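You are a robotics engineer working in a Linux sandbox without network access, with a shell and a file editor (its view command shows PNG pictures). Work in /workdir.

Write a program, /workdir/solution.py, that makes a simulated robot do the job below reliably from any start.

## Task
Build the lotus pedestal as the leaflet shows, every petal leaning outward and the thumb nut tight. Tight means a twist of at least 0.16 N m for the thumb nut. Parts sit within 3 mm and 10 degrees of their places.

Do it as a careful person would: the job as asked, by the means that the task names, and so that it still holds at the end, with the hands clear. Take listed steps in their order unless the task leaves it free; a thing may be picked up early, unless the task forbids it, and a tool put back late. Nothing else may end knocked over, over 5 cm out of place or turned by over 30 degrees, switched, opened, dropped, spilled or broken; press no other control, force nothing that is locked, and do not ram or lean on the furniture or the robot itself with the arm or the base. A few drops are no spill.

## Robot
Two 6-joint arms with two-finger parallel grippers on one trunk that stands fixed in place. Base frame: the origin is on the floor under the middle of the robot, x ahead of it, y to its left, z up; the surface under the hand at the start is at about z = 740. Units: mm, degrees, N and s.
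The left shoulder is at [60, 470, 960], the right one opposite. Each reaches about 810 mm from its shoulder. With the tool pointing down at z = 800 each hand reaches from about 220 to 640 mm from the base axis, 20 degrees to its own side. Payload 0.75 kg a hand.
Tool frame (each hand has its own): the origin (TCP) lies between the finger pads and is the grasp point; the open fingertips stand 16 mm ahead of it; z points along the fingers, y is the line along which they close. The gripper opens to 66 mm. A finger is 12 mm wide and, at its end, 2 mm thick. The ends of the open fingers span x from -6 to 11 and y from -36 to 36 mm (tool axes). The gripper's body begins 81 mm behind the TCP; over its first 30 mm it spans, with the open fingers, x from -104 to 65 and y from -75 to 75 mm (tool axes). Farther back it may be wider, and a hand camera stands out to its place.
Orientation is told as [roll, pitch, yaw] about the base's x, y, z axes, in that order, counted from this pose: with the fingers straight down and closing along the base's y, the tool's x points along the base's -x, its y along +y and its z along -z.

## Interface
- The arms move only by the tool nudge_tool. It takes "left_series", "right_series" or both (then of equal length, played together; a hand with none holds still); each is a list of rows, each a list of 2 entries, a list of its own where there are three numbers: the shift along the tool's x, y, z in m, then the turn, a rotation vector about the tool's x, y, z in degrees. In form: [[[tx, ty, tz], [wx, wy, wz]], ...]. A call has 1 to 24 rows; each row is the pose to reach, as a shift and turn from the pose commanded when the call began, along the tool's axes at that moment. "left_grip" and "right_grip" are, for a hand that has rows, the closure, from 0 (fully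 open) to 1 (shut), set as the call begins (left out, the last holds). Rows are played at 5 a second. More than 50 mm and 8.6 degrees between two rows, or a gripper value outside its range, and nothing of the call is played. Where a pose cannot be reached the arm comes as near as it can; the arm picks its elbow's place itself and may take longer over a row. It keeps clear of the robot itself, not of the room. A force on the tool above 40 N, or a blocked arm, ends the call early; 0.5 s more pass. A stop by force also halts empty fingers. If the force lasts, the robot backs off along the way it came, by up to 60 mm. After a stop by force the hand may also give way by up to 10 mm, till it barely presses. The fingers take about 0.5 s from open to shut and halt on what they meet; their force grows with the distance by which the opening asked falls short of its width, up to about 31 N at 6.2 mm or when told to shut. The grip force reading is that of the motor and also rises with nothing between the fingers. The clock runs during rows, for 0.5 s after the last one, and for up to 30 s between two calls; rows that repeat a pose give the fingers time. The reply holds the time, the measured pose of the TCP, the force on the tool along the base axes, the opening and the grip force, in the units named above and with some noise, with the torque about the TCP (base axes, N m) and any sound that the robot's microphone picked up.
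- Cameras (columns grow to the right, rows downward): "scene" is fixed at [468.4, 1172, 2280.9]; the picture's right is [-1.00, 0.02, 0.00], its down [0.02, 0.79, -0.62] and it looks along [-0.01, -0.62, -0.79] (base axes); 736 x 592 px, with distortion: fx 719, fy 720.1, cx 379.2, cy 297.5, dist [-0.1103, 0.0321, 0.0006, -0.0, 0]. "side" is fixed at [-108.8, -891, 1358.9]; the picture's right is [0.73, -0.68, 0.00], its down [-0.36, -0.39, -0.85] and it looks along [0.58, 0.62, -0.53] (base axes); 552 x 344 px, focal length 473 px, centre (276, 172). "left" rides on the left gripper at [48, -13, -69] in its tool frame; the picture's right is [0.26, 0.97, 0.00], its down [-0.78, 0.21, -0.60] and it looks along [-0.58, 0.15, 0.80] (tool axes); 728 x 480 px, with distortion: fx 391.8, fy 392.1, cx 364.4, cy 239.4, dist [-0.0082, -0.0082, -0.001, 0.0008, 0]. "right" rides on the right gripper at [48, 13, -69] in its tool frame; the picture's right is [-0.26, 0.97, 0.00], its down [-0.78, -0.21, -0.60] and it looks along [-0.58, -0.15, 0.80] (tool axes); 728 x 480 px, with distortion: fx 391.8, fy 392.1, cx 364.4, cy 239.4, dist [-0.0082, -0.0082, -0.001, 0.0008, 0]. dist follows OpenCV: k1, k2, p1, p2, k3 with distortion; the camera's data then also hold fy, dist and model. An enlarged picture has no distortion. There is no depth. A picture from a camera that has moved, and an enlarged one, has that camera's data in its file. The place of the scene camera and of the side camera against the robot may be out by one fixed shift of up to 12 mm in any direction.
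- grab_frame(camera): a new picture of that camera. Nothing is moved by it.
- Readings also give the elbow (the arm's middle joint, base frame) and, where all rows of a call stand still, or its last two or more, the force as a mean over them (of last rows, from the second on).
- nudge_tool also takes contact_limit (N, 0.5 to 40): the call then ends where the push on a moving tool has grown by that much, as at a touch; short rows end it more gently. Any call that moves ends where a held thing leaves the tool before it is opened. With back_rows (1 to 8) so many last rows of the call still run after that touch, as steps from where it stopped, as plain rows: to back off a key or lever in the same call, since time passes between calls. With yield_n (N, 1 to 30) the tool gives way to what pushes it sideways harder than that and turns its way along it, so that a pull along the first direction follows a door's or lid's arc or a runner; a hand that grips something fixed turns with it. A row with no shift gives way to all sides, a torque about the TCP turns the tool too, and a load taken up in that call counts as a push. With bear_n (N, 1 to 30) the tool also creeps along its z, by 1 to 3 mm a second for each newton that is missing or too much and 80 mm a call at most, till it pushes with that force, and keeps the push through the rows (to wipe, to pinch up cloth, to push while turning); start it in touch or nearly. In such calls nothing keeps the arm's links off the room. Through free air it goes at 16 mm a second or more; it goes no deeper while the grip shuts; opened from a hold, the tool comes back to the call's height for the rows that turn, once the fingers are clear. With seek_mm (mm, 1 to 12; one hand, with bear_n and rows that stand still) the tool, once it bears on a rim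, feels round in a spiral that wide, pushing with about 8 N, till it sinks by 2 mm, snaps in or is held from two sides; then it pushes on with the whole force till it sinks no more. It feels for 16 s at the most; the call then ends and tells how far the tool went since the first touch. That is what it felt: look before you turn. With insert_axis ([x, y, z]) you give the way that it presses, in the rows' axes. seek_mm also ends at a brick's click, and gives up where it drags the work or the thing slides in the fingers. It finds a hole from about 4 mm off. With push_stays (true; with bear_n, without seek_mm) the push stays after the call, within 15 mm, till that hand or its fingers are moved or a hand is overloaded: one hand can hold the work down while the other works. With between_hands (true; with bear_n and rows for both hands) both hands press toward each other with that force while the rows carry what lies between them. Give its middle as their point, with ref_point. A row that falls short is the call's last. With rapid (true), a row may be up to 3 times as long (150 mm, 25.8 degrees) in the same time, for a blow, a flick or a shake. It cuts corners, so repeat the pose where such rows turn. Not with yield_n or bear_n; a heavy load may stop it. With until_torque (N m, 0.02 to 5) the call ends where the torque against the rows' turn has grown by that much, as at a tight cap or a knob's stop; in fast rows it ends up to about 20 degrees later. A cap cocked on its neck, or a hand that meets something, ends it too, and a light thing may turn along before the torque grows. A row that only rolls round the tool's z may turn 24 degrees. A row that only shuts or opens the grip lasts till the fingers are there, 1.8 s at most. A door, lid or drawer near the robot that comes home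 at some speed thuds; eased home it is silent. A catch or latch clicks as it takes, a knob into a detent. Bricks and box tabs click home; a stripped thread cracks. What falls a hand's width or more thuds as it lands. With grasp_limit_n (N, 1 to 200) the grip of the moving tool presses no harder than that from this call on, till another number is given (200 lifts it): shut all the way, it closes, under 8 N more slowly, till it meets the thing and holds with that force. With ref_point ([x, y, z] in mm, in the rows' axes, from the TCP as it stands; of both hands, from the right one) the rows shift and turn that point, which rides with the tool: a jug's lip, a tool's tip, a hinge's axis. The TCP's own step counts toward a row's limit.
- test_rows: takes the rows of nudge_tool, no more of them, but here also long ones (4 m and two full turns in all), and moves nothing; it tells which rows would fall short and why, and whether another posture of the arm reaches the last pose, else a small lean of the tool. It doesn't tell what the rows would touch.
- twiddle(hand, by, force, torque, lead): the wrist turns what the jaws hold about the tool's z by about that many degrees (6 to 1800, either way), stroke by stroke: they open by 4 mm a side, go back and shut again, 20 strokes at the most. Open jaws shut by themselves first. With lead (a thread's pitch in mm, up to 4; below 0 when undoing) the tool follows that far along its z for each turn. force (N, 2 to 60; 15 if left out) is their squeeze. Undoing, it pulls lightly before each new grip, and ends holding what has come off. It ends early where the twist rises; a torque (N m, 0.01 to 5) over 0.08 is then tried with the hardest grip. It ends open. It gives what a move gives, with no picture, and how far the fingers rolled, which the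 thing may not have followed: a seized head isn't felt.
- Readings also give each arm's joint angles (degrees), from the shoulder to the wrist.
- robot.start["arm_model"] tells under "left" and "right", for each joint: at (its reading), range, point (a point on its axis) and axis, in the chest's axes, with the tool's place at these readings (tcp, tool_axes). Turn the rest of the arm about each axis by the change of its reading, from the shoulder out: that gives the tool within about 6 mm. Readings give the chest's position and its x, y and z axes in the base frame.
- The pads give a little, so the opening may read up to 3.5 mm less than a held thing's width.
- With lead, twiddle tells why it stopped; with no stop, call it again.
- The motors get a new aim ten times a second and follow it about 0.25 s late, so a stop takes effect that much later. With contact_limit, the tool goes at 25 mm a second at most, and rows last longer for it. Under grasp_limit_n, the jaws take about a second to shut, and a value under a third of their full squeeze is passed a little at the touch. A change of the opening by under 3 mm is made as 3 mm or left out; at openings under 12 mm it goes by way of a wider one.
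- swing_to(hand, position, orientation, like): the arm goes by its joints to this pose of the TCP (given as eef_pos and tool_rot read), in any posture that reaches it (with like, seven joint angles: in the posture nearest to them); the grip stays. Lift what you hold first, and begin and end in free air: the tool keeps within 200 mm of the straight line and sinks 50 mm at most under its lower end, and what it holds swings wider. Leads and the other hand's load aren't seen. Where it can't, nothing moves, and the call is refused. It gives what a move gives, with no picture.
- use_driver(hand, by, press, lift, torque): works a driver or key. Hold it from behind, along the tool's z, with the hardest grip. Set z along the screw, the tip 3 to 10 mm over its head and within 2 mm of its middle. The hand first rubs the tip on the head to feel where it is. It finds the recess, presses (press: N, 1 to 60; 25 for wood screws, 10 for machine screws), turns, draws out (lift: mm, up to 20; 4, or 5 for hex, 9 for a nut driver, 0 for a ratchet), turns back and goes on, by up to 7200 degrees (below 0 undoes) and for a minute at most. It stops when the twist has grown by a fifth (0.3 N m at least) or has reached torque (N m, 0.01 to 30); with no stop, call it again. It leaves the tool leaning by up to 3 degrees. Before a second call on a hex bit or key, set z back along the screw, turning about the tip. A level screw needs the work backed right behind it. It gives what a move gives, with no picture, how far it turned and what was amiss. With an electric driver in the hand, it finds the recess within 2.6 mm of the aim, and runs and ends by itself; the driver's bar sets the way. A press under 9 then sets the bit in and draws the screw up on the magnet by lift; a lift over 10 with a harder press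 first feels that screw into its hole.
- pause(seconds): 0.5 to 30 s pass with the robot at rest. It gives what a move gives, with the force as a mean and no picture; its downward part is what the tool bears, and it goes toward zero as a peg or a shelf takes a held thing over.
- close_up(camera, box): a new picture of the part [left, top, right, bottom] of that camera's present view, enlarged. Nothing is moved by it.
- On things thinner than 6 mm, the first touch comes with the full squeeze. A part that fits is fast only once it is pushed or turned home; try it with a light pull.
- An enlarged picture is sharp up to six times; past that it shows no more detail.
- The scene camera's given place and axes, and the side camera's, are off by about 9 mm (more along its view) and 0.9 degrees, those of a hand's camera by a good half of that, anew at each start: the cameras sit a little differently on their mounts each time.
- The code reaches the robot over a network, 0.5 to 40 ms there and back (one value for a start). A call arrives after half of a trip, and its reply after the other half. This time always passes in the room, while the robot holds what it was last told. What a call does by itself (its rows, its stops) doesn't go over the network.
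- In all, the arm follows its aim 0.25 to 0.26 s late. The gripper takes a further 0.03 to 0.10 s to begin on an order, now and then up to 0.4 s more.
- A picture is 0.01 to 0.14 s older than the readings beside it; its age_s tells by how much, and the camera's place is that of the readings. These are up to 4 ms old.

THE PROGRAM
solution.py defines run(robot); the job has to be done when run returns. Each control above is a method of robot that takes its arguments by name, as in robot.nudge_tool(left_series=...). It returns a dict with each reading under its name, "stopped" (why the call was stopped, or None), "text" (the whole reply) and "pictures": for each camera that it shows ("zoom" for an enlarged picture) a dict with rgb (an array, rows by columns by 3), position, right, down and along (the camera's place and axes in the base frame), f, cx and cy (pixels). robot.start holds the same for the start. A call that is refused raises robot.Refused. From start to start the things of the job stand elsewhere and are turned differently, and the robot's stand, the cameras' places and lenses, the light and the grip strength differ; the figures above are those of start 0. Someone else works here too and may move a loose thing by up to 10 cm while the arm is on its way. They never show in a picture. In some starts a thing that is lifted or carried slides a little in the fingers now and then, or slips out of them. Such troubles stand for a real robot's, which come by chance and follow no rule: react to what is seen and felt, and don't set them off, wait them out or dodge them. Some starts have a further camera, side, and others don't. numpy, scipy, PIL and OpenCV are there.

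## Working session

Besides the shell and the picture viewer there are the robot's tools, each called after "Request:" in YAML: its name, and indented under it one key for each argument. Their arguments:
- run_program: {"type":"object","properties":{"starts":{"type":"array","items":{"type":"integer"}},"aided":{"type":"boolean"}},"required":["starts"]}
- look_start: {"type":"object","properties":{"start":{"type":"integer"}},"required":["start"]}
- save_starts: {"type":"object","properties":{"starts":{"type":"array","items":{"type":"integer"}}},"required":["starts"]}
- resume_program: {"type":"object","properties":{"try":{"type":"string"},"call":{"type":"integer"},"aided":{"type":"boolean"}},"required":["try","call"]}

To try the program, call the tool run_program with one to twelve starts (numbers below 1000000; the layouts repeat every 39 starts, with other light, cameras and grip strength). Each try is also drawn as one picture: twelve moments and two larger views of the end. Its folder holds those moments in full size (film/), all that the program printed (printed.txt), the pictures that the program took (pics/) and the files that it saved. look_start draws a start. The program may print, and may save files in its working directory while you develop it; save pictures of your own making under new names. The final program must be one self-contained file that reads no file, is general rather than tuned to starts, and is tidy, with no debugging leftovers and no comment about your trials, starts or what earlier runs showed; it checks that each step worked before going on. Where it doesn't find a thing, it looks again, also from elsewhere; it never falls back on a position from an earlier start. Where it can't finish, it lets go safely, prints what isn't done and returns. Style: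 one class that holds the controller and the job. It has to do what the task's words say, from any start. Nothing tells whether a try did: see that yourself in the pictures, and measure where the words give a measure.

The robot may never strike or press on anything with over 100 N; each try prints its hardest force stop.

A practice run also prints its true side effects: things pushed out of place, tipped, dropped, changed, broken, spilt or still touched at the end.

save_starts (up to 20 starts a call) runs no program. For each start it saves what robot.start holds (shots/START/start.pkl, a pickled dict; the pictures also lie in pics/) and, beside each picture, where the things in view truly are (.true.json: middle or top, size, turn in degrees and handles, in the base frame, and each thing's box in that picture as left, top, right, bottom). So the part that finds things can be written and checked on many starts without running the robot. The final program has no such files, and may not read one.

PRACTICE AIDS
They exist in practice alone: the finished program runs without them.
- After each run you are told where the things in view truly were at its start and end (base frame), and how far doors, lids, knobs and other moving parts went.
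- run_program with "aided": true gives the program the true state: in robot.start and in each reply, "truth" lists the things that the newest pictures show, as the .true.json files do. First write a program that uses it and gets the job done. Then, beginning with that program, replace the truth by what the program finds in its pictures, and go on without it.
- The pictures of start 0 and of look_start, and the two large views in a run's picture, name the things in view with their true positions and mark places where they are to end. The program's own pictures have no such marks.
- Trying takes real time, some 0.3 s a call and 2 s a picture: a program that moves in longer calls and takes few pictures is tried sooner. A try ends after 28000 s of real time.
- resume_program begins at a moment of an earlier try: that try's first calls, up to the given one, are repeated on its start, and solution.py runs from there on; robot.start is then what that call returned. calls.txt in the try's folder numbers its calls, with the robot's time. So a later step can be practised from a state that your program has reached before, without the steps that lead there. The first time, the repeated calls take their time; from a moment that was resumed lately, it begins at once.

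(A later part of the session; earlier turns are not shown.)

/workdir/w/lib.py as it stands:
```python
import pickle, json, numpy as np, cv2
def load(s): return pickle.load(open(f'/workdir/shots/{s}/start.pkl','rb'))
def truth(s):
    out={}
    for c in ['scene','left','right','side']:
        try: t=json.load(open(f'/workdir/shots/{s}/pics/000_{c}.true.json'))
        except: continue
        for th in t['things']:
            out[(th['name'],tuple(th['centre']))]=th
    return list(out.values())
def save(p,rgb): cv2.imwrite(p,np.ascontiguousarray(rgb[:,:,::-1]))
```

Request:
run_program:
  starts: [11]
  aided: true

```text
start 11: the program ran to its end; ended at 2 s after 9 calls; force stops 0; side effects: none; picture: runs/003_start11/film.png
truly, at the start (base frame, mm): pedestal base middle [397.0, 9.0, 844.0], turned -58.0 degrees; petal skirt middle [343.0, 214.0, 755.0], turned 67.0 degrees; ribbed bead middle [298.0, 335.0, 751.0], turned -87.0 degrees; flower plate middle [410.0, -160.0, 748.0], turned -90.0 degrees; wide petal ring middle [308.0, -304.0, 754.0], turned -96.0 degrees; narrow petal ring middle [434.0, 403.0, 753.0], turned -18.0 degrees; stamen collar middle [415.0, -241.0, 746.0], turned -163.0 degrees; seed pod middle [552.0, -485.0, 757.0], turned -162.0 degrees; large petal middle [524.0, 436.0, 781.0], turned 180.0 degrees; large petal middle [453.0, 531.0, 746.0], turned -124.0 degrees; large petal middle [281.0, 428.0, 746.0], turned -180.0 degrees; large petal middle [629.0, 509.0, 746.0], turned 171.0 degrees; large petal middle [664.0, 342.0, 746.0], turned -49.0 degrees; large petal middle [594.0, 274.0, 781.0], turned 180.0 degrees; small petal middle [295.0, -159.0, 746.0], turned -1.0 degrees; small petal middle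 [406.0, -495.0, 746.0], turned -131.0 degrees
truly, at the end (base frame, mm): pedestal base middle [397.0, 9.0, 844.0], turned -58.0 degrees; petal skirt middle [343.0, 214.0, 755.0], turned 67.0 degrees; ribbed bead middle [298.0, 335.0, 751.0], turned -87.0 degrees; flower plate middle [410.0, -160.0, 748.0], turned -90.0 degrees; wide petal ring middle [308.0, -304.0, 754.0], turned -96.0 degrees; narrow petal ring middle [434.0, 403.0, 753.0], turned -18.0 degrees; stamen collar middle [415.0, -241.0, 746.0], turned -163.0 degrees; seed pod middle [552.0, -485.0, 757.0], turned -162.0 degrees; large petal middle [524.0, 436.0, 781.0], turned 180.0 degrees; large petal middle [453.0, 531.0, 746.0], turned -124.0 degrees; large petal middle [281.0, 428.0, 746.0], turned -180.0 degrees; large petal middle [629.0, 509.0, 746.0], turned 171.0 degrees; large petal middle [664.0, 342.0, 746.0], turned -49.0 degrees; large petal middle [594.0, 274.0, 781.0], turned 180.0 degrees; small petal middle [295.0, -159.0, 746.0], turned -1.0 degrees; small petal middle [406.0, -495.0, 746.0], turned -131.0 degrees
['Refused', 'start']
dict_keys(['stopped', 'text', '1.97 times; it has an f, cx and cy of its own', 'truth', 'pictures']) 1.97 times; it has an f, cx and cy of its own
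zoom {'position': array([ 541.2,  167.6, 1932.2]), 'right': array([-0.7995,  0.6007,  0.    ]), 'down': array([ 0.5912,  0.7868, -0.1775]), 'along': array([-0.1066, -0.1419, -0.9841]), 'f': 564.8, 'cx': 273.1, 'cy': 289.0, 'age_s': 0.08, 'rgb': (344, 552, 3)}
zoom {'position': array([-162.9,  598.8, 2052.4]), 'right': array([-0.7167, -0.6974,  0.    ]), 'down': array([-0.5884,  0.6047, -0.5368]), 'along': array([ 0.3743, -0.3847, -0.8437]), 'f': 2097.0, 'cx': 528.1, 'cy': 493.6, 'age_s': 0.097, 'rgb': (589, 736, 3)}
dict_keys(['stopped', 'text', 'taken', 'truth', 'pictures']) taken
dict_keys(['stopped', 'text', 'time_s', 'left_eef_pos', 'left_tool_rot', 'left_ft_force', 'left_moment', 'left_width', 'left_grip_force', 'left_joint angles', 'left_elbow', 'right_eef_pos', 'right_tool_rot', 'right_ft_force', 'right_moment', 'right_width', 'right_grip_force', 'right_joint angles', 'right_elbow', "left joints allow a turn about the tool's z of", "right joints allow a turn about the tool's z of", 'chest position', 'chest axes', 'truth', 'pictures']) time_s: 1.8
left_eef_pos: [342.8, 324.6, 992.2]
left_tool_rot: [0.5, 1.0, -0.1]
left_ft_force: [4.5, -2.9, 0.9]
left_moment: [0.04, 0.12, -0.01]
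left_width: 66.0
left_grip_force: 0.0
left_joint angles: [27.1, -5.4, 0.0, 109.4, 0.1, 77.2, 27.0]
left_elbow: [87.1, 456.0, 1264.1]
right_eef_pos: [324.6, -384.0, 1005.7]
right_tool_rot: [-0.2, 1.1, 0.3]
right_ft_force: [4.6, 1.7, 1.2]
right_moment: [0.03, 0.15, -0.05]
right_width: 66.0
right_grip_force: 0.0
right_joint angles: [17.9, -13.4, 0.0, 115.0, 0.2, 79.5, 17.6]
right_elbow: [48.9, -473.9, 1266.1]
left joints allow a turn about the tool's z of: [200.0, -140.0]
right joints allow a turn about the tool's z of: [150.0, -190.0]
chest position: [-0.0, -0.0, 959.9]
chest axes: [[1.0, 0.0, 0.0], [0.0, 1.0, 0.0], [0.0, 0.0, 1.0]] []
```

```bash
cd /workdir; ls runs/003_start11 runs/003_start11/*/; cat runs/003_start11/calls.txt
```

```text
runs/003_start11:
calls.txt
film
film.png
pics
printed.txt
solution.py

runs/003_start11/film/:
00_0s.png
01_0s.png
02_0s.png
03_0s.png
04_0s.png
05_0s.png
06_2s.png
07_2s.png
08_2s.png
09_2s.png
10_2s.png
11_2s.png

runs/003_start11/pics/:
000_left.json
000_left.png
000_right.json
000_right.png
000_scene.json
000_scene.png
000_side.json
000_side.png
001_zoom.json
001_zoom.png
002_zoom.json
002_zoom.png
003_left.json
003_left.png
005_zoom.json
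005_zoom.png
006_zoom.json
006_zoom.png
007_zoom.json
007_zoom.png
008_zoom.json
008_zoom.png
009_zoom.json
009_zoom.png
1 0.1 s close_up
2 0.1 s close_up
3 0.1 s grab_frame
4 1.8 s nudge_tool
5 1.8 s close_up
6 1.8 s close_up
7 1.9 s close_up
8 1.9 s close_up
9 1.9 s close_up
```

View /workdir/runs/003_start11/film.png

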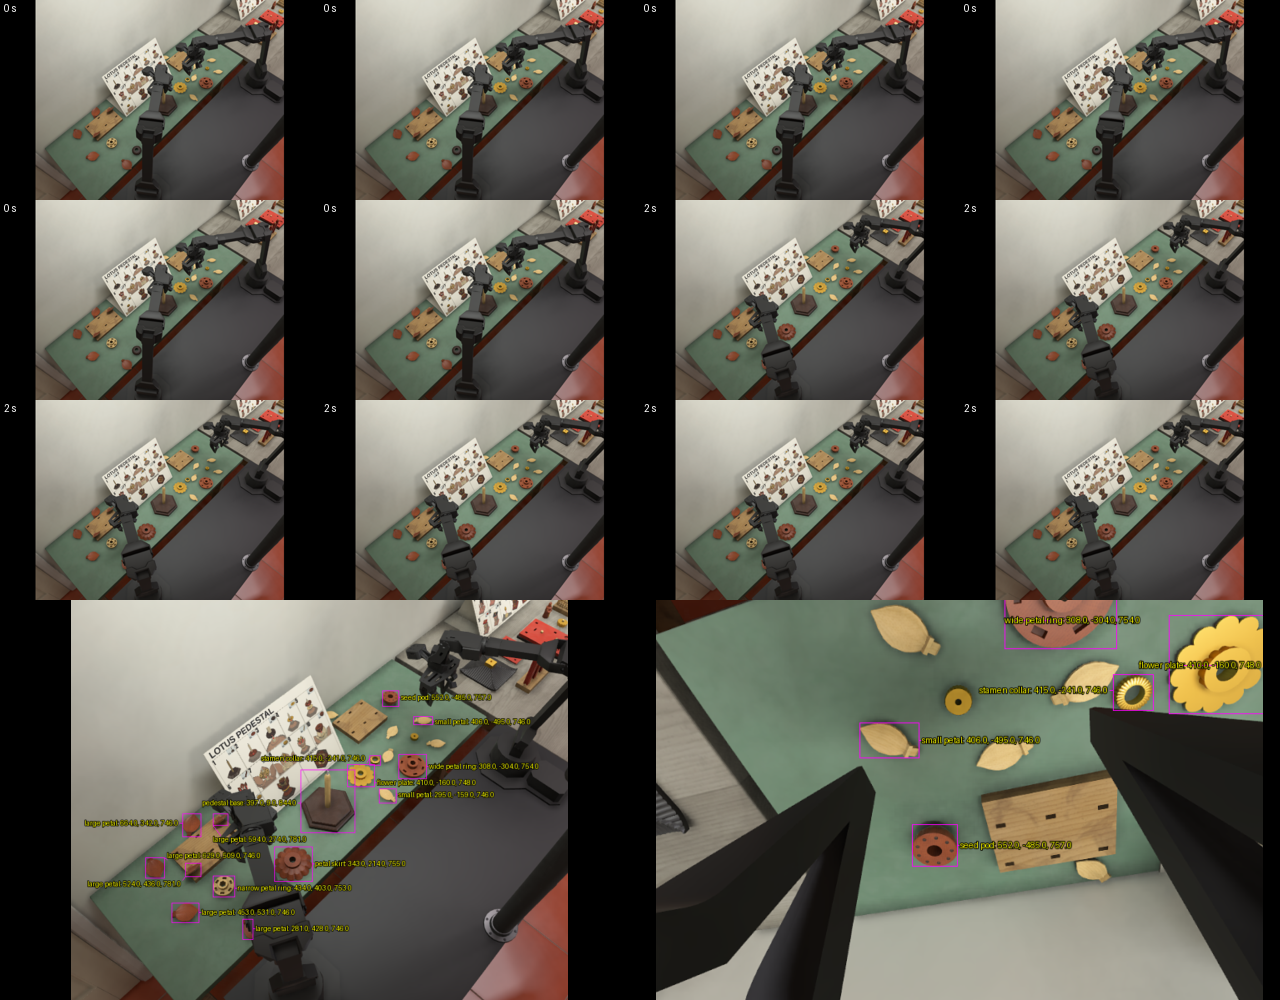

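View /workdir/runs/003_start11/pics/005_zoom.png

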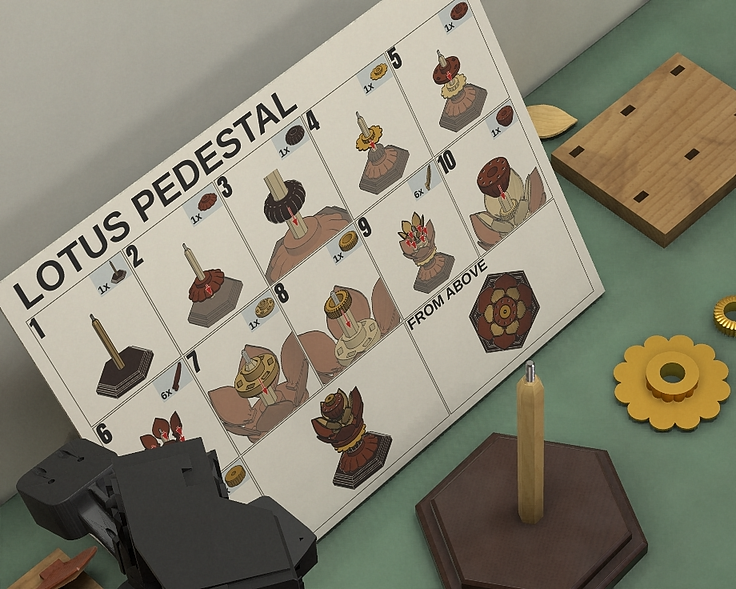

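View /workdir/runs/003_start11/pics/006_zoom.png

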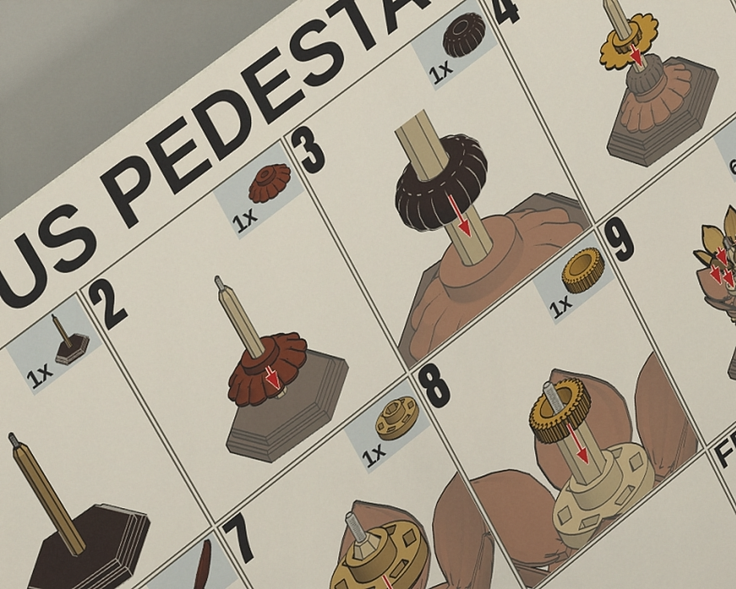

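```bash
cd /workdir/w; python3 -c "
from lib import *
for s in range(39):
    d=load(s); p=d['pictures']['side']; print(s,p['position'],p['along'],p['f'], d['pictures']['scene']['f'], d['pictures']['left']['f'],d['pictures']['right']['f'],d['pictures']['left']['dist'])
" | head -45; python3 -c "
from lib import *
for s in range(39):
    print(s,[(t['name'][:7],*[int(v) for v in t['centre']],int(t['yaw']),t['tilt']) for t in truth(s) if 'petal' ==t['name'][-5:] or 'base' in t['name']])
"
```

```text
0 [-108.8 -891.  1358.9] [ 0.5787  0.6218 -0.5277] 472.6 719.0 391.8 391.8 [-0.0082 -0.0082 -0.001   0.0008  0.    ]
1 [  30.1 -855.  1244.7] [ 0.5084  0.7491 -0.4247] 455.9 457.0 391.8 391.8 [-0.0082 -0.0082 -0.001   0.0008  0.    ]
2 [ 575.8 -253.9 1922.8] [-0.0656  0.13   -0.9893] 295.8 719.0 391.8 391.8 [-0.0082 -0.0082 -0.001   0.0008  0.    ]
3 [ 361.8 -436.4 2224.2] [ 0.0327  0.2959 -0.9547] 397.5 656.1 391.8 391.8 [-0.0082 -0.0082 -0.001   0.0008  0.    ]
4 [ -56.8 -164.8 2198.5] [ 0.3546  0.1062 -0.929 ] 462.3 692.4 391.8 391.8 [-0.0082 -0.0082 -0.001   0.0008  0.    ]
5 [ 612.8 -156.1 1931.8] [-0.1122  0.1865 -0.976 ] 255.6 717.3 391.8 391.8 [-0.0082 -0.0082 -0.001   0.0008  0.    ]
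6 [ 593.7 -421.4 2245.5] [-0.0941  0.2598 -0.9611] 354.9 719.0 391.8 391.8 [-0.0082 -0.0082 -0.001   0.0008  0.    ]
7 [ -293.1 -1096.   1349.4] [ 0.5457  0.7349 -0.4026] 472.6 719.0 391.8 391.8 [-0.0082 -0.0082 -0.001   0.0008  0.    ]
8 [ -420.7 -1633.8  2113.6] [ 0.4223  0.7161 -0.5558] 472.6 719.0 391.8 391.8 [-0.0082 -0.0082 -0.001   0.0008  0.    ]
9 [  80.2  500.6 1737.4] [ 0.3603 -0.4476 -0.8184] 349.1 635.7 391.8 391.8 [-0.0082 -0.0082 -0.001   0.0008  0.    ]
10 [  67.6  160.5 1885.9] [ 0.3159 -0.1985 -0.9278] 406.5 434.1 391.8 391.8 [-0.0082 -0.0082 -0.001   0.0008  0.    ]
11 [ 541.2  167.6 1932.2] [-0.1066 -0.1419 -0.9841] 287.3 719.0 391.8 391.8 [-0.0082 -0.0082 -0.001   0.0008  0.    ]
12 [  30.8  151.5 1911.9] [ 0.3574 -0.0846 -0.9301] 467.8 719.0 391.8 391.8 [-0.0082 -0.0082 -0.001   0.0008  0.    ]
13 [ -87.3  215.9 2185.4] [ 0.3811 -0.1589 -0.9108] 472.6 598.3 391.8 391.8 [-0.0082 -0.0082 -0.001   0.0008  0.    ]
14 [ 568.5  266.4 1889.4] [-0.0893 -0.2172 -0.972 ] 284.2 572.8 391.8 391.8 [-0.0082 -0.0082 -0.001   0.0008  0.    ]
15 [-349.1 1323.3 1784.7] [ 0.4417 -0.7331 -0.5172] 472.6 719.0 391.8 391.8 [-0.0082 -0.0082 -0.001   0.0008  0.    ]
16 [-317.8 -970.9 2201.2] [ 0.4546  0.4923 -0.7422] 472.6 691.1 391.8 391.8 [-0.0082 -0.0082 -0.001   0.0008  0.    ]
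17 [ 136.4 -161.9 1880.5] [ 0.3448  0.2037 -0.9163] 372.5 629.6 391.8 391.8 [-0.0082 -0.0082 -0.001   0.0008  0.    ]
18 [-523.8 1463.7 1626.4] [ 0.531  -0.7092 -0.4638] 472.6 719.0 391.8 391.8 [-0.0082 -0.0082 -0.001   0.0008  0.    ]
19 [ 599.8  342.6 1948. ] [-0.0971 -0.2377 -0.9665] 278.8 553.0 391.8 391.8 [-0.0082 -0.0082 -0.001   0.0008  0.    ]
20 [  16.  -832.7 1474.8] [ 0.4824  0.5346 -0.6939] 467.1 719.0 391.8 391.8 [-0.0082 -0.0082 -0.001   0.0008  0.    ]
21 [  22.2 -996.9 1208.7] [ 0.4739  0.7818 -0.4052] 472.6 515.4 391.8 391.8 [-0.0082 -0.0082 -0.001   0.0008  0.    ]
22 [-317.4 1049.7 2200.3] [ 0.4112 -0.552  -0.7254] 472.6 687.2 391.8 391.8 [-0.0082 -0.0082 -0.001   0.0008  0.    ]
23 [ 491.6 -527.3 2256.7] [-0.0421  0.2672 -0.9627] 389.7 719.0 391.8 391.8 [-0.0082 -0.0082 -0.001   0.0008  0.    ]
24 [ -321.8 -1108.2  1361.5] [ 0.5931  0.7049 -0.389 ] 472.6 719.0 391.8 391.8 [-0.0082 -0.0082 -0.001   0.0008  0.    ]
25 [-112.9  186.2 2203.4] [ 0.3622 -0.1171 -0.9247] 472.6 619.5 391.8 391.8 [-0.0082 -0.0082 -0.001   0.0008  0.    ]
26 [-917.9 1698.7 1760.5] [ 0.5754 -0.7114 -0.4035] 472.6 647.2 391.8 391.8 [-0.0082 -0.0082 -0.001   0.0008  0.    ]
27 [ 490.5   84.3 1940.6] [-0.0513 -0.024  -0.9984] 372.3 334.4 391.8 391.8 [-0.0082 -0.0082 -0.001   0.0008  0.    ]
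28 [ -30.5 1004.3 1284.4] [ 0.4629 -0.7558 -0.4632] 459.3 457.2 391.8 391.8 [-0.0082 -0.0082 -0.001   0.0008  0.    ]
29 [ 532.4 -379.4 1875.5] [-0.1056  0.2454 -0.9637] 329.2 719.0 391.8 391.8 [-0.0082 -0.0082 -0.001   0.0008  0.    ]
30 [ -73.7 -888.4 1245.7] [ 0.5918  0.664  -0.4571] 418.4 719.0 391.8 391.8 [-0.0082 -0.0082 -0.001   0.0008  0.    ]
31 [-106.   -65.5 2215.4] [ 0.3572  0.0826 -0.9304] 472.6 454.7 391.8 391.8 [-0.0082 -0.0082 -0.001   0.0008  0.    ]
32 [ 493.1 -122.  2299.5] [-0.1098  0.0145 -0.9939] 472.6 400.8 391.8 391.8 [-0.0082 -0.0082 -0.001   0.0008  0.    ]
33 [-317.5 -890.5 2235.8] [ 0.4528  0.4953 -0.7414] 472.6 541.2 391.8 391.8 [-0.0082 -0.0082 -0.001   0.0008  0.    ]
34 [ -317.  -1312.3  1776.4] [ 0.4427  0.7261 -0.5261] 472.6 535.5 391.8 391.8 [-0.0082 -0.0082 -0.001   0.0008  0.    ]
35 [-239.3 1213.3 2209.1] [ 0.377  -0.556  -0.7408] 472.6 587.9 391.8 391.8 [-0.0082 -0.0082 -0.001   0.0008  0.    ]
36 [  71.8  108.5 1934.2] [ 0.312  -0.0064 -0.9501] 472.6 457.8 391.8 391.8 [-0.0082 -0.0082 -0.001   0.0008  0.    ]
37 [-110.7  732.8 2023.8] [ 0.364  -0.4283 -0.8271] 472.6 475.1 391.8 391.8 [-0.0082 -0.0082 -0.001   0.0008  0.    ]
38 [ 354.8   81.  1925.9] [ 0.0289 -0.0911 -0.9954] 278.7 719.0 391.8 391.8 [-0.0082 -0.0082 -0.001   0.0008  0.    ]
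0 [('pedesta', 421, -49, 844, 85, 0), ('large p', 717, 190, 746, -80, 56), ('large p', 727, 291, 773, 22, 5), ('large p', 385, 415, 746, 79, 56), ('large p', 492, 269, 746, -12, 56), ('large p', 720, 379, 746, -79, 56), ('large p', 507, 475, 746, 54, 56), ('small p', 597, -334, 777, -172, 5), ('small p', 461, -551, 746, -101, 60)]
1 [('pedesta', 390, 21, 844, -82, 0), ('large p', 721, 389, 746, -83, 56), ('large p', 566, 538, 746, 13, 56), ('large p', 385, 414, 746, 27, 56), ('large p', 466, 401, 746, -94, 56), ('large p', 707, 307, 746, 80, 56), ('large p', 377, 509, 746, -97, 56), ('small p', 528, -264, 746, 105, 60), ('small p', 368, -209, 746, -104, 60)]
2 [('pedesta', 400, -90, 844, -60, 0), ('large p', 530, 429, 746, 0, 56), ('large p', 662, 222, 746, -101, 56), ('large p', 524, 174, 781, 180, 5), ('large p', 461, 323, 746, 8, 56), ('large p', 664, 305, 746, -144, 56), ('large p', 350, 380, 746, -124, 56), ('small p', 310, -516, 746, 18, 60), ('small p', 444, -535, 746, 24, 60)]
3 [('pedesta', 368, 69, 844, 72, 0), ('large p', 507, 534, 746, -11, 56), ('large p', 397, 595, 746, 89, 56), ('large p', 413, 269, 746, 105, 56), ('large p', 665, 502, 746, -49, 57), ('large p', 665, 390, 746, -133, 56), ('large p', 594, 324, 781, 180, 5), ('small p', 361, -202, 746, 155, 60), ('small p', 321, -456, 746, -150, 60)]
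4 [('pedesta', 450, 10, 844, -60, 0), ('large p', 499, 398, 746, 27, 56), ('large p', 542, 534, 746, 180, 56), ('large p', 574, 274, 781, 180, 5), ('large p', 634, 522, 746, 165, 56), ('large p', 711, 415, 746, -100, 56), ('large p', 711, 288, 746, 44, 56), ('small p', 350, -279, 746, -8, 60), ('small p', 700, -306, 746, -105, 60)]
5 [('pedesta', 462, 65, 844, -110, 0), ('large p', 549, 450, 746, -128, 56), ('large p', 427, 491, 746, -91, 56), ('large p', 585, 327, 781, 174, 5), ('large p', 733, 488, 746, -88, 57), ('large p', 520, 561, 746, -74, 56), ('large p', 780, 369, 774, 17, 1), ('small p', 419, -93, 746, 130, 60), ('small p', 770, -402, 746, 77, 60)]
6 [('pedesta', 451, 45, 844, -92, 0), ('large p', 641, 496, 746, -22, 56), ('large p', 530, 348, 746, 0, 56), ('large p', 607, 236, 754, -53, 73), ('large p', 666, 575, 746, -3, 56), ('large p', 532, 460, 746, -35, 56), ('large p', 757, 309, 746, 90, 56), ('small p', 764, -295, 746, -52, 60), ('small p', 760, -384, 746, -138, 60)]
7 [('pedesta', 363, -12, 844, -92, 0), ('large p', 655, 320, 746, 150, 56), ('large p', 304, 222, 746, 0, 56), ('large p', 514, 268, 781, -177, 5), ('large p', 337, 358, 746, -91, 56), ('large p', 552, 532, 746, 170, 56), ('large p', 672, 450, 746, 82, 56), ('small p', 417, -396, 746, 131, 60), ('small p', 651, -361, 746, 73, 62)]
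8 [('pedesta', 450, 60, 844, -60, 0), ('large p', 430, 447, 746, 6, 56), ('large p', 447, 333, 746, -112, 56), ('large p', 574, 324, 781, 180, 5), ('large p', 606, 624, 746, -165, 56), ('large p', 731, 327, 774, -26, 7), ('large p', 539, 525, 746, -161, 56), ('small p', 370, -140, 746, 44, 60), ('small p', 541, -335, 763, 105, 59)]
9 [('pedesta', 403, -37, 844, 75, 0), ('large p', 574, 518, 746, 127, 56), ('large p', 488, 259, 746, 36, 56), ('large p', 574, 224, 781, 180, 5), ('large p', 710, 323, 746, -103, 56), ('large p', 495, 373, 746, 109, 56), ('large p', 644, 224, 781, 180, 5), ('small p', 590, -538, 746, 7, 60), ('small p', 374, -501, 746, -180, 60)]
10 [('pedesta', 441, -41, 844, -63, 0), ('large p', 568, 502, 746, 129, 56), ('large p', 547, 246, 762, 14, 29), ('large p', 716, 354, 746, -80, 56), ('large p', 648, 493, 746, 155, 56), ('large p', 422, 468, 746, -169, 56), ('large p', 720, 258, 746, 63, 56), ('small p', 652, -532, 746, -45, 60), ('small p', 597, -290, 746, 163, 60)]
11 [('pedesta', 397, 9, 844, -58, 0), ('large p', 524, 436, 781, 180, 5), ('large p', 453, 531, 746, -124, 56), ('large p', 281, 428, 746, -180, 56), ('large p', 629, 509, 746, 171, 56), ('large p', 664, 342, 746, -49, 56), ('large p', 594, 274, 781, 180, 5), ('small p', 295, -159, 746, -1, 60), ('small p', 406, -495, 746, -131, 60)]
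12 [('pedesta', 400, 10, 844, -60, 0), ('large p', 342, 453, 746, -4, 56), ('large p', 511, 363, 781, 177, 5), ('large p', 334, 300, 746, 19, 56), ('large p', 646, 340, 746, -115, 56), ('large p', 581, 359, 781, 177, 5), ('large p', 630, 575, 746, -29, 56), ('small p', 283, -217, 746, 146, 60), ('small p', 480, -345, 746, 90, 60)]
13 [('pedesta', 450, 10, 844, -60, 0), ('large p', 345, 342, 746, 154, 56), ('large p', 475, 497, 746, -53, 56), ('large p', 672, 444, 764, -103, 55), ('large p', 514, 383, 746, -79, 56), ('large p', 559, 518, 746, 99, 56), ('large p', 702, 305, 746, 31, 56), ('small p', 542, -304, 758, -23, 36), ('small p', 685, -229, 746, 39, 60)]
14 [('pedesta', 462, -36, 844, 112, 0), ('large p', 548, 396, 746, 62, 57), ('large p', 464, 292, 746, 115, 56), ('large p', 767, 427, 746, -53, 56), ('large p', 460, 433, 746, 56, 56), ('large p', 755, 358, 746, 96, 56), ('large p', 561, 270, 758, 19, 38), ('small p', 628, -323, 777, 180, 5), ('small p', 514, -518, 746, 168, 60)]
15 [('pedesta', 400, -90, 844, -60, 0), ('large p', 384, 417, 746, 7, 56), ('large p', 669, 262, 746, 47, 57), ('large p', 462, 433, 746, 144, 56), ('large p', 316, 310, 746, 111, 56), ('large p', 318, 189, 746, -85, 56), ('large p', 558, 170, 764, 94, 55), ('small p', 573, -557, 746, 71, 60), ('small p', 467, -257, 746, 37, 60)]
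16 [('pedesta', 433, 64, 844, -57, 0), ('large p', 573, 514, 759, -80, 42), ('large p', 717, 432, 746, 88, 56), ('large p', 505, 370, 754, -174, 43), ('large p', 592, 622, 746, 175, 56), ('large p', 467, 259, 746, 156, 56), ('large p', 453, 568, 746, 83, 56), ('small p', 578, -223, 777, -180, 5), ('small p', 728, -242, 746, -78, 60)]
17 [('pedesta', 500, 60, 844, -60, 0), ('large p', 500, 587, 746, -96, 56), ('large p', 577, 400, 746, -68, 56), ('large p', 627, 321, 781, 176, 5), ('large p', 769, 439, 746, 98, 56), ('large p', 615, 572, 746, -163, 56), ('large p', 697, 316, 781, 176, 5), ('small p', 761, -362, 746, -95, 60), ('small p', 569, -312, 746, 49, 60)]
18 [('pedesta', 361, 46, 844, 103, 0), ('large p', 665, 547, 746, -96, 56), ('large p', 524, 405, 781, -180, 5), ('large p', 416, 295, 746, -122, 56), ('large p', 594, 486, 781, 180, 5), ('large p', 399, 621, 746, 35, 56), ('large p', 662, 402, 746, -37, 56), ('small p', 505, -335, 763, 25, 59), ('small p', 303, -384, 746, -88, 60)]
19 [('pedesta', 450, 60, 844, -60, 0), ('large p', 348, 435, 746, 166, 56), ('large p', 394, 575, 746, 40, 56), ('large p', 391, 337, 746, -20, 56), ('large p', 696, 538, 746, 129, 56), ('large p', 685, 411, 764, -140, 55), ('large p', 670, 332, 781, -176, 5), ('small p', 471, -371, 746, -42, 60), ('small p', 645, -190, 756, -107, 40)]
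20 [('pedesta', 355, -95, 844, 17, 0), ('large p', 524, 336, 781, 180, 5), ('large p', 472, 471, 746, -128, 56), ('large p', 421, 235, 746, 8, 56), ('large p', 594, 336, 781, 180, 5), ('large p', 669, 251, 746, -81, 56), ('large p', 663, 372, 746, -146, 57), ('small p', 301, -357, 746, 127, 60), ('small p', 287, -439, 746, 179, 60)]
21 [('pedesta', 400, -90, 844, -60, 0), ('large p', 469, 351, 758, -19, 37), ('large p', 362, 277, 746, -6, 56), ('large p', 289, 66, 746, -143, 56), ('large p', 524, 498, 746, 122, 56), ('large p', 657, 374, 746, 118, 56), ('large p', 665, 178, 746, -50, 57), ('small p', 493, -343, 756, -26, 41), ('small p', 364, -475, 746, 151, 60)]
22 [('pedesta', 378, -53, 844, 170, 0), ('large p', 321, 319, 746, 167, 56), ('large p', 510, 304, 781, -179, 5), ('large p', 272, 157, 746, -113, 56), ('large p', 614, 534, 746, 99, 56), ('large p', 533, 431, 746, -180, 56), ('large p', 661, 297, 746, -127, 56), ('small p', 666, -406, 746, 176, 60), ('small p', 320, -355, 746, -54, 60)]
23 [('pedesta', 400, -40, 844, -60, 0), ('large p', 430, 311, 746, 39, 56), ('large p', 647, 516, 746, -3, 56), ('large p', 512, 220, 781, -180, 5), ('large p', 581, 382, 781, -180, 5), ('large p', 662, 382, 746, 105, 56), ('large p', 582, 220, 781, -180, 5), ('small p', 477, -598, 746, -24, 60), ('small p', 676, -354, 746, 103, 60)]
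24 [('pedesta', 367, -61, 844, -99, 0), ('large p', 321, 276, 746, 177, 56), ('large p', 523, 305, 781, -180, 5), ('large p', 665, 243, 746, -100, 56), ('large p', 331, 433, 746, 65, 56), ('large p', 644, 352, 757, 157, 40), ('large p', 269, 164, 746, -142, 56), ('small p', 628, -263, 746, 86, 60), ('small p', 460, -476, 746, 27, 60)]
25 [('pedesta', 400, 10, 844, -60, 0), ('large p', 441, 534, 746, 68, 56), ('large p', 664, 294, 746, -30, 56), ('large p', 422, 286, 746, -79, 56), ('large p', 349, 342, 746, -25, 56), ('large p', 664, 429, 746, 103, 56), ('large p', 562, 560, 746, 80, 56), ('small p', 287, -198, 746, 38, 60), ('small p', 654, -285, 746, 111, 60)]
26 [('pedesta', 387, 8, 844, -173, 0), ('large p', 461, 372, 746, -162, 56), ('large p', 368, 465, 746, 178, 56), ('large p', 524, 274, 781, -180, 5), ('large p', 660, 448, 746, 150, 56), ('large p', 668, 286, 746, -54, 56), ('large p', 467, 498, 746, -112, 56), ('small p', 499, -516, 746, -168, 60), ('small p', 428, -475, 746, 76, 60)]
27 [('pedesta', 400, 110, 844, -60, 0), ('large p', 660, 371, 752, -179, 47), ('large p', 350, 432, 746, 97, 56), ('large p', 582, 643, 746, 16, 56), ('large p', 447, 616, 746, 164, 56), ('large p', 614, 469, 764, -151, 55), ('large p', 290, 290, 746, 107, 56), ('small p', 633, -339, 746, -11, 60), ('small p', 587, -112, 747, 79, 57)]
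28 [('pedesta', 370, 60, 844, -12, 0), ('large p', 361, 376, 746, 33, 56), ('large p', 305, 502, 746, 111, 56), ('large p', 524, 324, 781, 180, 5), ('large p', 588, 633, 746, 37, 56), ('large p', 439, 457, 746, 172, 56), ('large p', 621, 314, 764, -157, 55), ('small p', 286, -310, 746, 95, 60), ('small p', 476, -497, 746, 167, 60)]
29 [('pedesta', 450, -40, 844, -60, 0), ('large p', 696, 476, 746, 2, 56), ('large p', 580, 384, 764, -35, 55), ('large p', 488, 322, 746, 105, 56), ('large p', 387, 293, 746, -159, 56), ('large p', 723, 258, 746, 120, 56), ('large p', 678, 382, 764, -144, 55), ('small p', 718, -346, 746, 135, 60), ('small p', 563, -482, 746, -158, 60)]
30 [('pedesta', 400, -90, 844, -60, 0), ('large p', 532, 458, 746, 11, 56), ('large p', 474, 293, 746, -110, 56), ('large p', 669, 286, 746, -52, 57), ('large p', 628, 476, 746, 63, 56), ('large p', 659, 216, 746, 103, 56), ('large p', 404, 429, 746, 116, 56), ('small p', 342, -473, 746, -103, 60), ('small p', 552, -413, 777, 179, 5)]
31 [('pedesta', 400, 10, 844, -60, 0), ('large p', 332, 566, 746, 129, 56), ('large p', 422, 457, 746, 19, 56), ('large p', 446, 290, 746, -69, 56), ('large p', 663, 387, 758, -2, 37), ('large p', 557, 553, 746, -159, 56), ('large p', 589, 274, 764, 76, 55), ('small p', 312, -447, 746, -11, 60), ('small p', 483, -213, 746, 126, 60)]
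32 [('pedesta', 350, -90, 844, -60, 0), ('large p', 556, 450, 746, 86, 56), ('large p', 443, 213, 758, 0, 37), ('large p', 368, 236, 746, 21, 56), ('large p', 293, 315, 746, -108, 56), ('large p', 426, 363, 746, 63, 56), ('large p', 568, 336, 764, -107, 55), ('small p', 468, -347, 777, 174, 5), ('small p', 600, -457, 746, -1, 60)]
33 [('pedesta', 400, 60, 844, -60, 0), ('large p', 362, 474, 746, -21, 56), ('large p', 480, 481, 746, 101, 57), ('large p', 628, 382, 764, -163, 55), ('large p', 603, 526, 746, 13, 57), ('large p', 634, 605, 746, 71, 56), ('large p', 459, 576, 746, -106, 56), ('small p', 445, -356, 746, -2, 60), ('small p', 661, -352, 746, -102, 60)]
34 [('pedesta', 383, 26, 844, 99, 0), ('large p', 526, 563, 746, 136, 56), ('large p', 297, 328, 746, 122, 56), ('large p', 476, 403, 746, -101, 56), ('large p', 663, 290, 758, 2, 37), ('large p', 663, 407, 746, -105, 56), ('large p', 637, 567, 746, 45, 56), ('small p', 675, -275, 746, -95, 60), ('small p', 490, -239, 746, 9, 60)]
35 [('pedesta', 413, 45, 844, 96, 0), ('large p', 710, 340, 746, 176, 56), ('large p', 479, 632, 746, -166, 56), ('large p', 524, 320, 758, 7, 36), ('large p', 394, 542, 746, 66, 56), ('large p', 696, 570, 746, 8, 56), ('large p', 512, 486, 746, -84, 56), ('small p', 572, -179, 752, -110, 48), ('small p', 675, -440, 746, -45, 60)]
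36 [('pedesta', 427, 26, 844, -175, 0), ('large p', 470, 465, 746, 168, 56), ('large p', 658, 620, 746, 2, 56), ('large p', 534, 324, 757, -24, 41), ('large p', 375, 510, 746, -89, 56), ('large p', 702, 486, 749, -127, 56), ('large p', 719, 368, 746, 79, 57), ('small p', 515, -255, 746, -75, 60), ('small p', 485, -384, 746, 0, 60)]
37 [('pedesta', 400, 60, 844, -60, 0), ('large p', 478, 551, 746, 142, 56), ('large p', 654, 506, 746, 129, 56), ('large p', 323, 498, 746, -163, 56), ('large p', 584, 503, 781, 178, 5), ('large p', 608, 583, 746, -103, 56), ('large p', 662, 360, 746, -106, 56), ('small p', 453, -452, 746, -57, 60), ('small p', 555, -214, 763, -109, 59)]
38 [('pedesta', 366, -108, 844, 4, 0), ('large p', 334, 443, 746, 88, 56), ('large p', 419, 296, 746, 179, 56), ('large p', 301, 307, 746, -148, 56), ('large p', 659, 280, 746, -53, 56), ('large p', 518, 420, 746, -74, 56), ('large p', 664, 177, 746, -30, 56), ('small p', 388, -603, 746, -60, 60), ('small p', 318, -597, 746, -45, 60)]
```

View /workdir/w/m24.png

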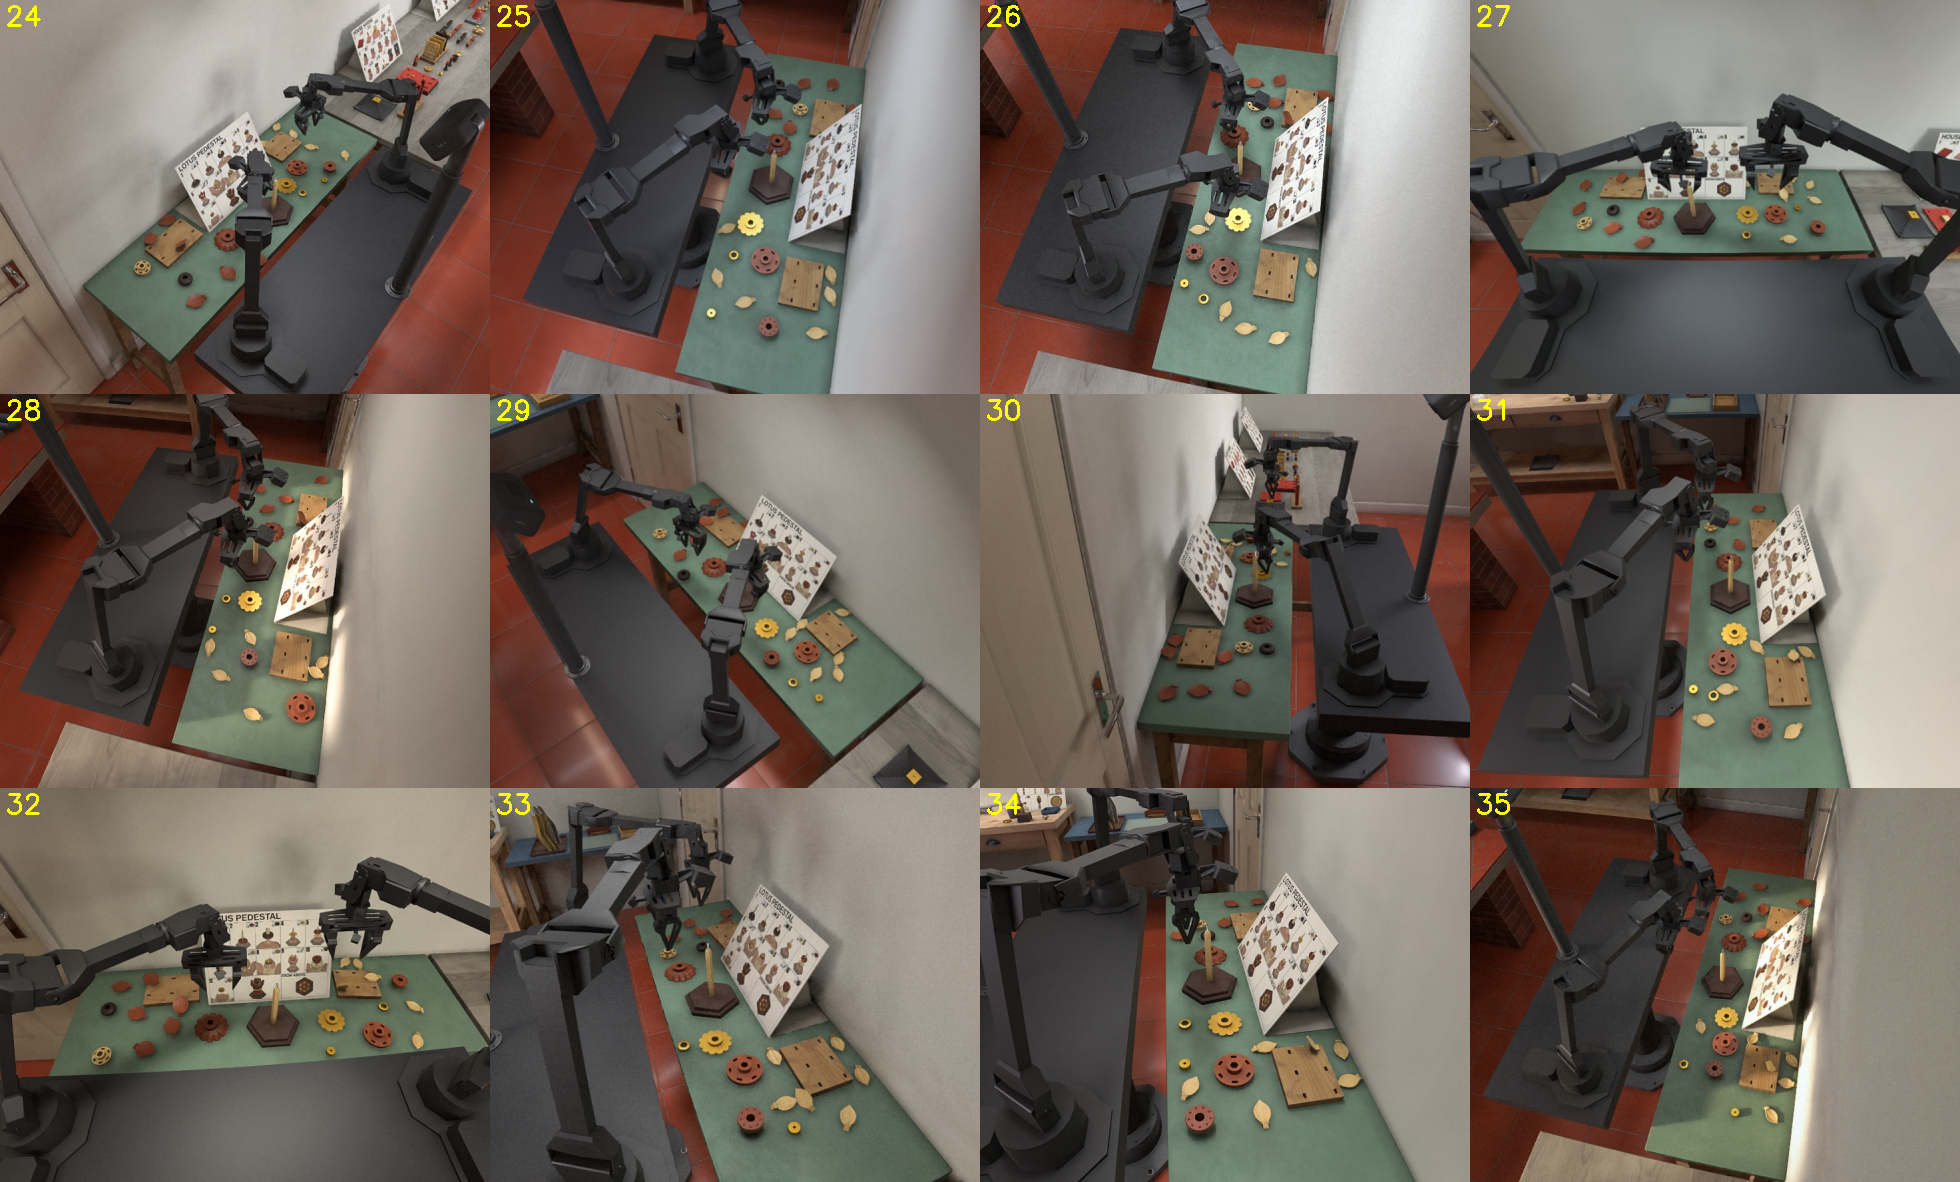

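```bash
cd /workdir; cat > solution.py <<'E'
import numpy as np, cv2
def run(robot):
    r=robot.nudge_tool(left_series=[[[0,0.045*i,-0.01*i],[0,0,0]] for i in range(1,9)],right_series=[[[0,-0.04*i,0],[0,0,0]] for i in range(1,9)])
    robot.grab_frame(camera='scene')
    for b in ([305,175,505,335],[310,195,410,275],[400,195,500,275],[310,245,410,325],[400,245,500,325],[365,280,465,400],[375,275,440,327],[430,275,495,327],[310,275,375,327]):
        r=robot.close_up(camera='scene',box=b)
E
```

```text
(no output)
```

Request:
run_program:
  starts: [32]
  aided: true

```text
start 32: the program ran to its end; ended at 3 s after 11 calls; force stops 0; side effects: none; picture: runs/004_start32/film.png
truly, at the start (base frame, mm): pedestal base middle [350.0, -90.0, 844.0], turned -60.0 degrees; petal skirt middle [360.0, 109.0, 755.0], turned -94.0 degrees; ribbed bead middle [450.0, 468.0, 751.0], turned 91.0 degrees; flower plate middle [353.0, -282.0, 748.0], turned -86.0 degrees; wide petal ring middle [286.0, -415.0, 754.0], turned -105.0 degrees; narrow petal ring middle [272.0, 441.0, 753.0], turned -144.0 degrees; stamen collar middle [390.0, -477.0, 746.0], turned -103.0 degrees; seed pod middle [486.0, -574.0, 757.0], turned -134.0 degrees; large petal middle [556.0, 450.0, 746.0], turned 86.0 degrees; large petal middle [443.0, 213.0, 758.0], turned 0.0 degrees; large petal middle [368.0, 236.0, 746.0], turned 21.0 degrees; large petal middle [293.0, 315.0, 746.0], turned -108.0 degrees; large petal middle [426.0, 363.0, 746.0], turned 63.0 degrees; large petal middle [568.0, 336.0, 764.0], turned -107.0 degrees; small petal middle [468.0, -347.0, 777.0], turned 174.0 degrees; small petal middle [600.0, -457.0, 746.0], turned -1.0 degrees
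truly, at the end (base frame, mm): pedestal base middle [350.0, -90.0, 844.0], turned -60.0 degrees; petal skirt middle [360.0, 109.0, 755.0], turned -94.0 degrees; ribbed bead middle [450.0, 468.0, 751.0], turned 91.0 degrees; flower plate middle [353.0, -282.0, 748.0], turned -86.0 degrees; wide petal ring middle [286.0, -415.0, 754.0], turned -105.0 degrees; narrow petal ring middle [272.0, 441.0, 753.0], turned -144.0 degrees; stamen collar middle [390.0, -477.0, 746.0], turned -103.0 degrees; seed pod middle [486.0, -574.0, 757.0], turned -134.0 degrees; large petal middle [556.0, 450.0, 746.0], turned 86.0 degrees; large petal middle [443.0, 213.0, 758.0], turned 0.0 degrees; large petal middle [368.0, 236.0, 746.0], turned 21.0 degrees; large petal middle [293.0, 315.0, 746.0], turned -108.0 degrees; large petal middle [426.0, 363.0, 746.0], turned 63.0 degrees; large petal middle [568.0, 336.0, 764.0], turned -107.0 degrees; small petal middle [468.0, -347.0, 777.0], turned 174.0 degrees; small petal middle [600.0, -457.0, 746.0], turned -1.0 degrees
```

```bash
cd /workdir/runs/004_start32/pics; ls; python3 -c "
import cv2,numpy as np
def g(n):
    im=cv2.imread(f'{n:03d}_zoom.png'); return cv2.resize(im,(736,589))
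cv2.imwrite('/workdir/w/a.png',np.vstack([np.hstack([g(4),g(5)]),np.hstack([g(6),g(7)])]))
cv2.imwrite('/workdir/w/b.png',np.vstack([np.hstack([g(9),g(10)]),np.hstack([g(11),g(8)])]))
"
```

```text
000_left.json
000_left.png
000_right.json
000_right.png
000_scene.json
000_scene.png
000_side.json
000_side.png
002_scene.json
002_scene.png
003_zoom.json
003_zoom.png
004_zoom.json
004_zoom.png
005_zoom.json
005_zoom.png
006_zoom.json
006_zoom.png
007_zoom.json
007_zoom.png
008_zoom.json
008_zoom.png
009_zoom.json
009_zoom.png
010_zoom.json
010_zoom.png
011_zoom.json
011_zoom.png
```

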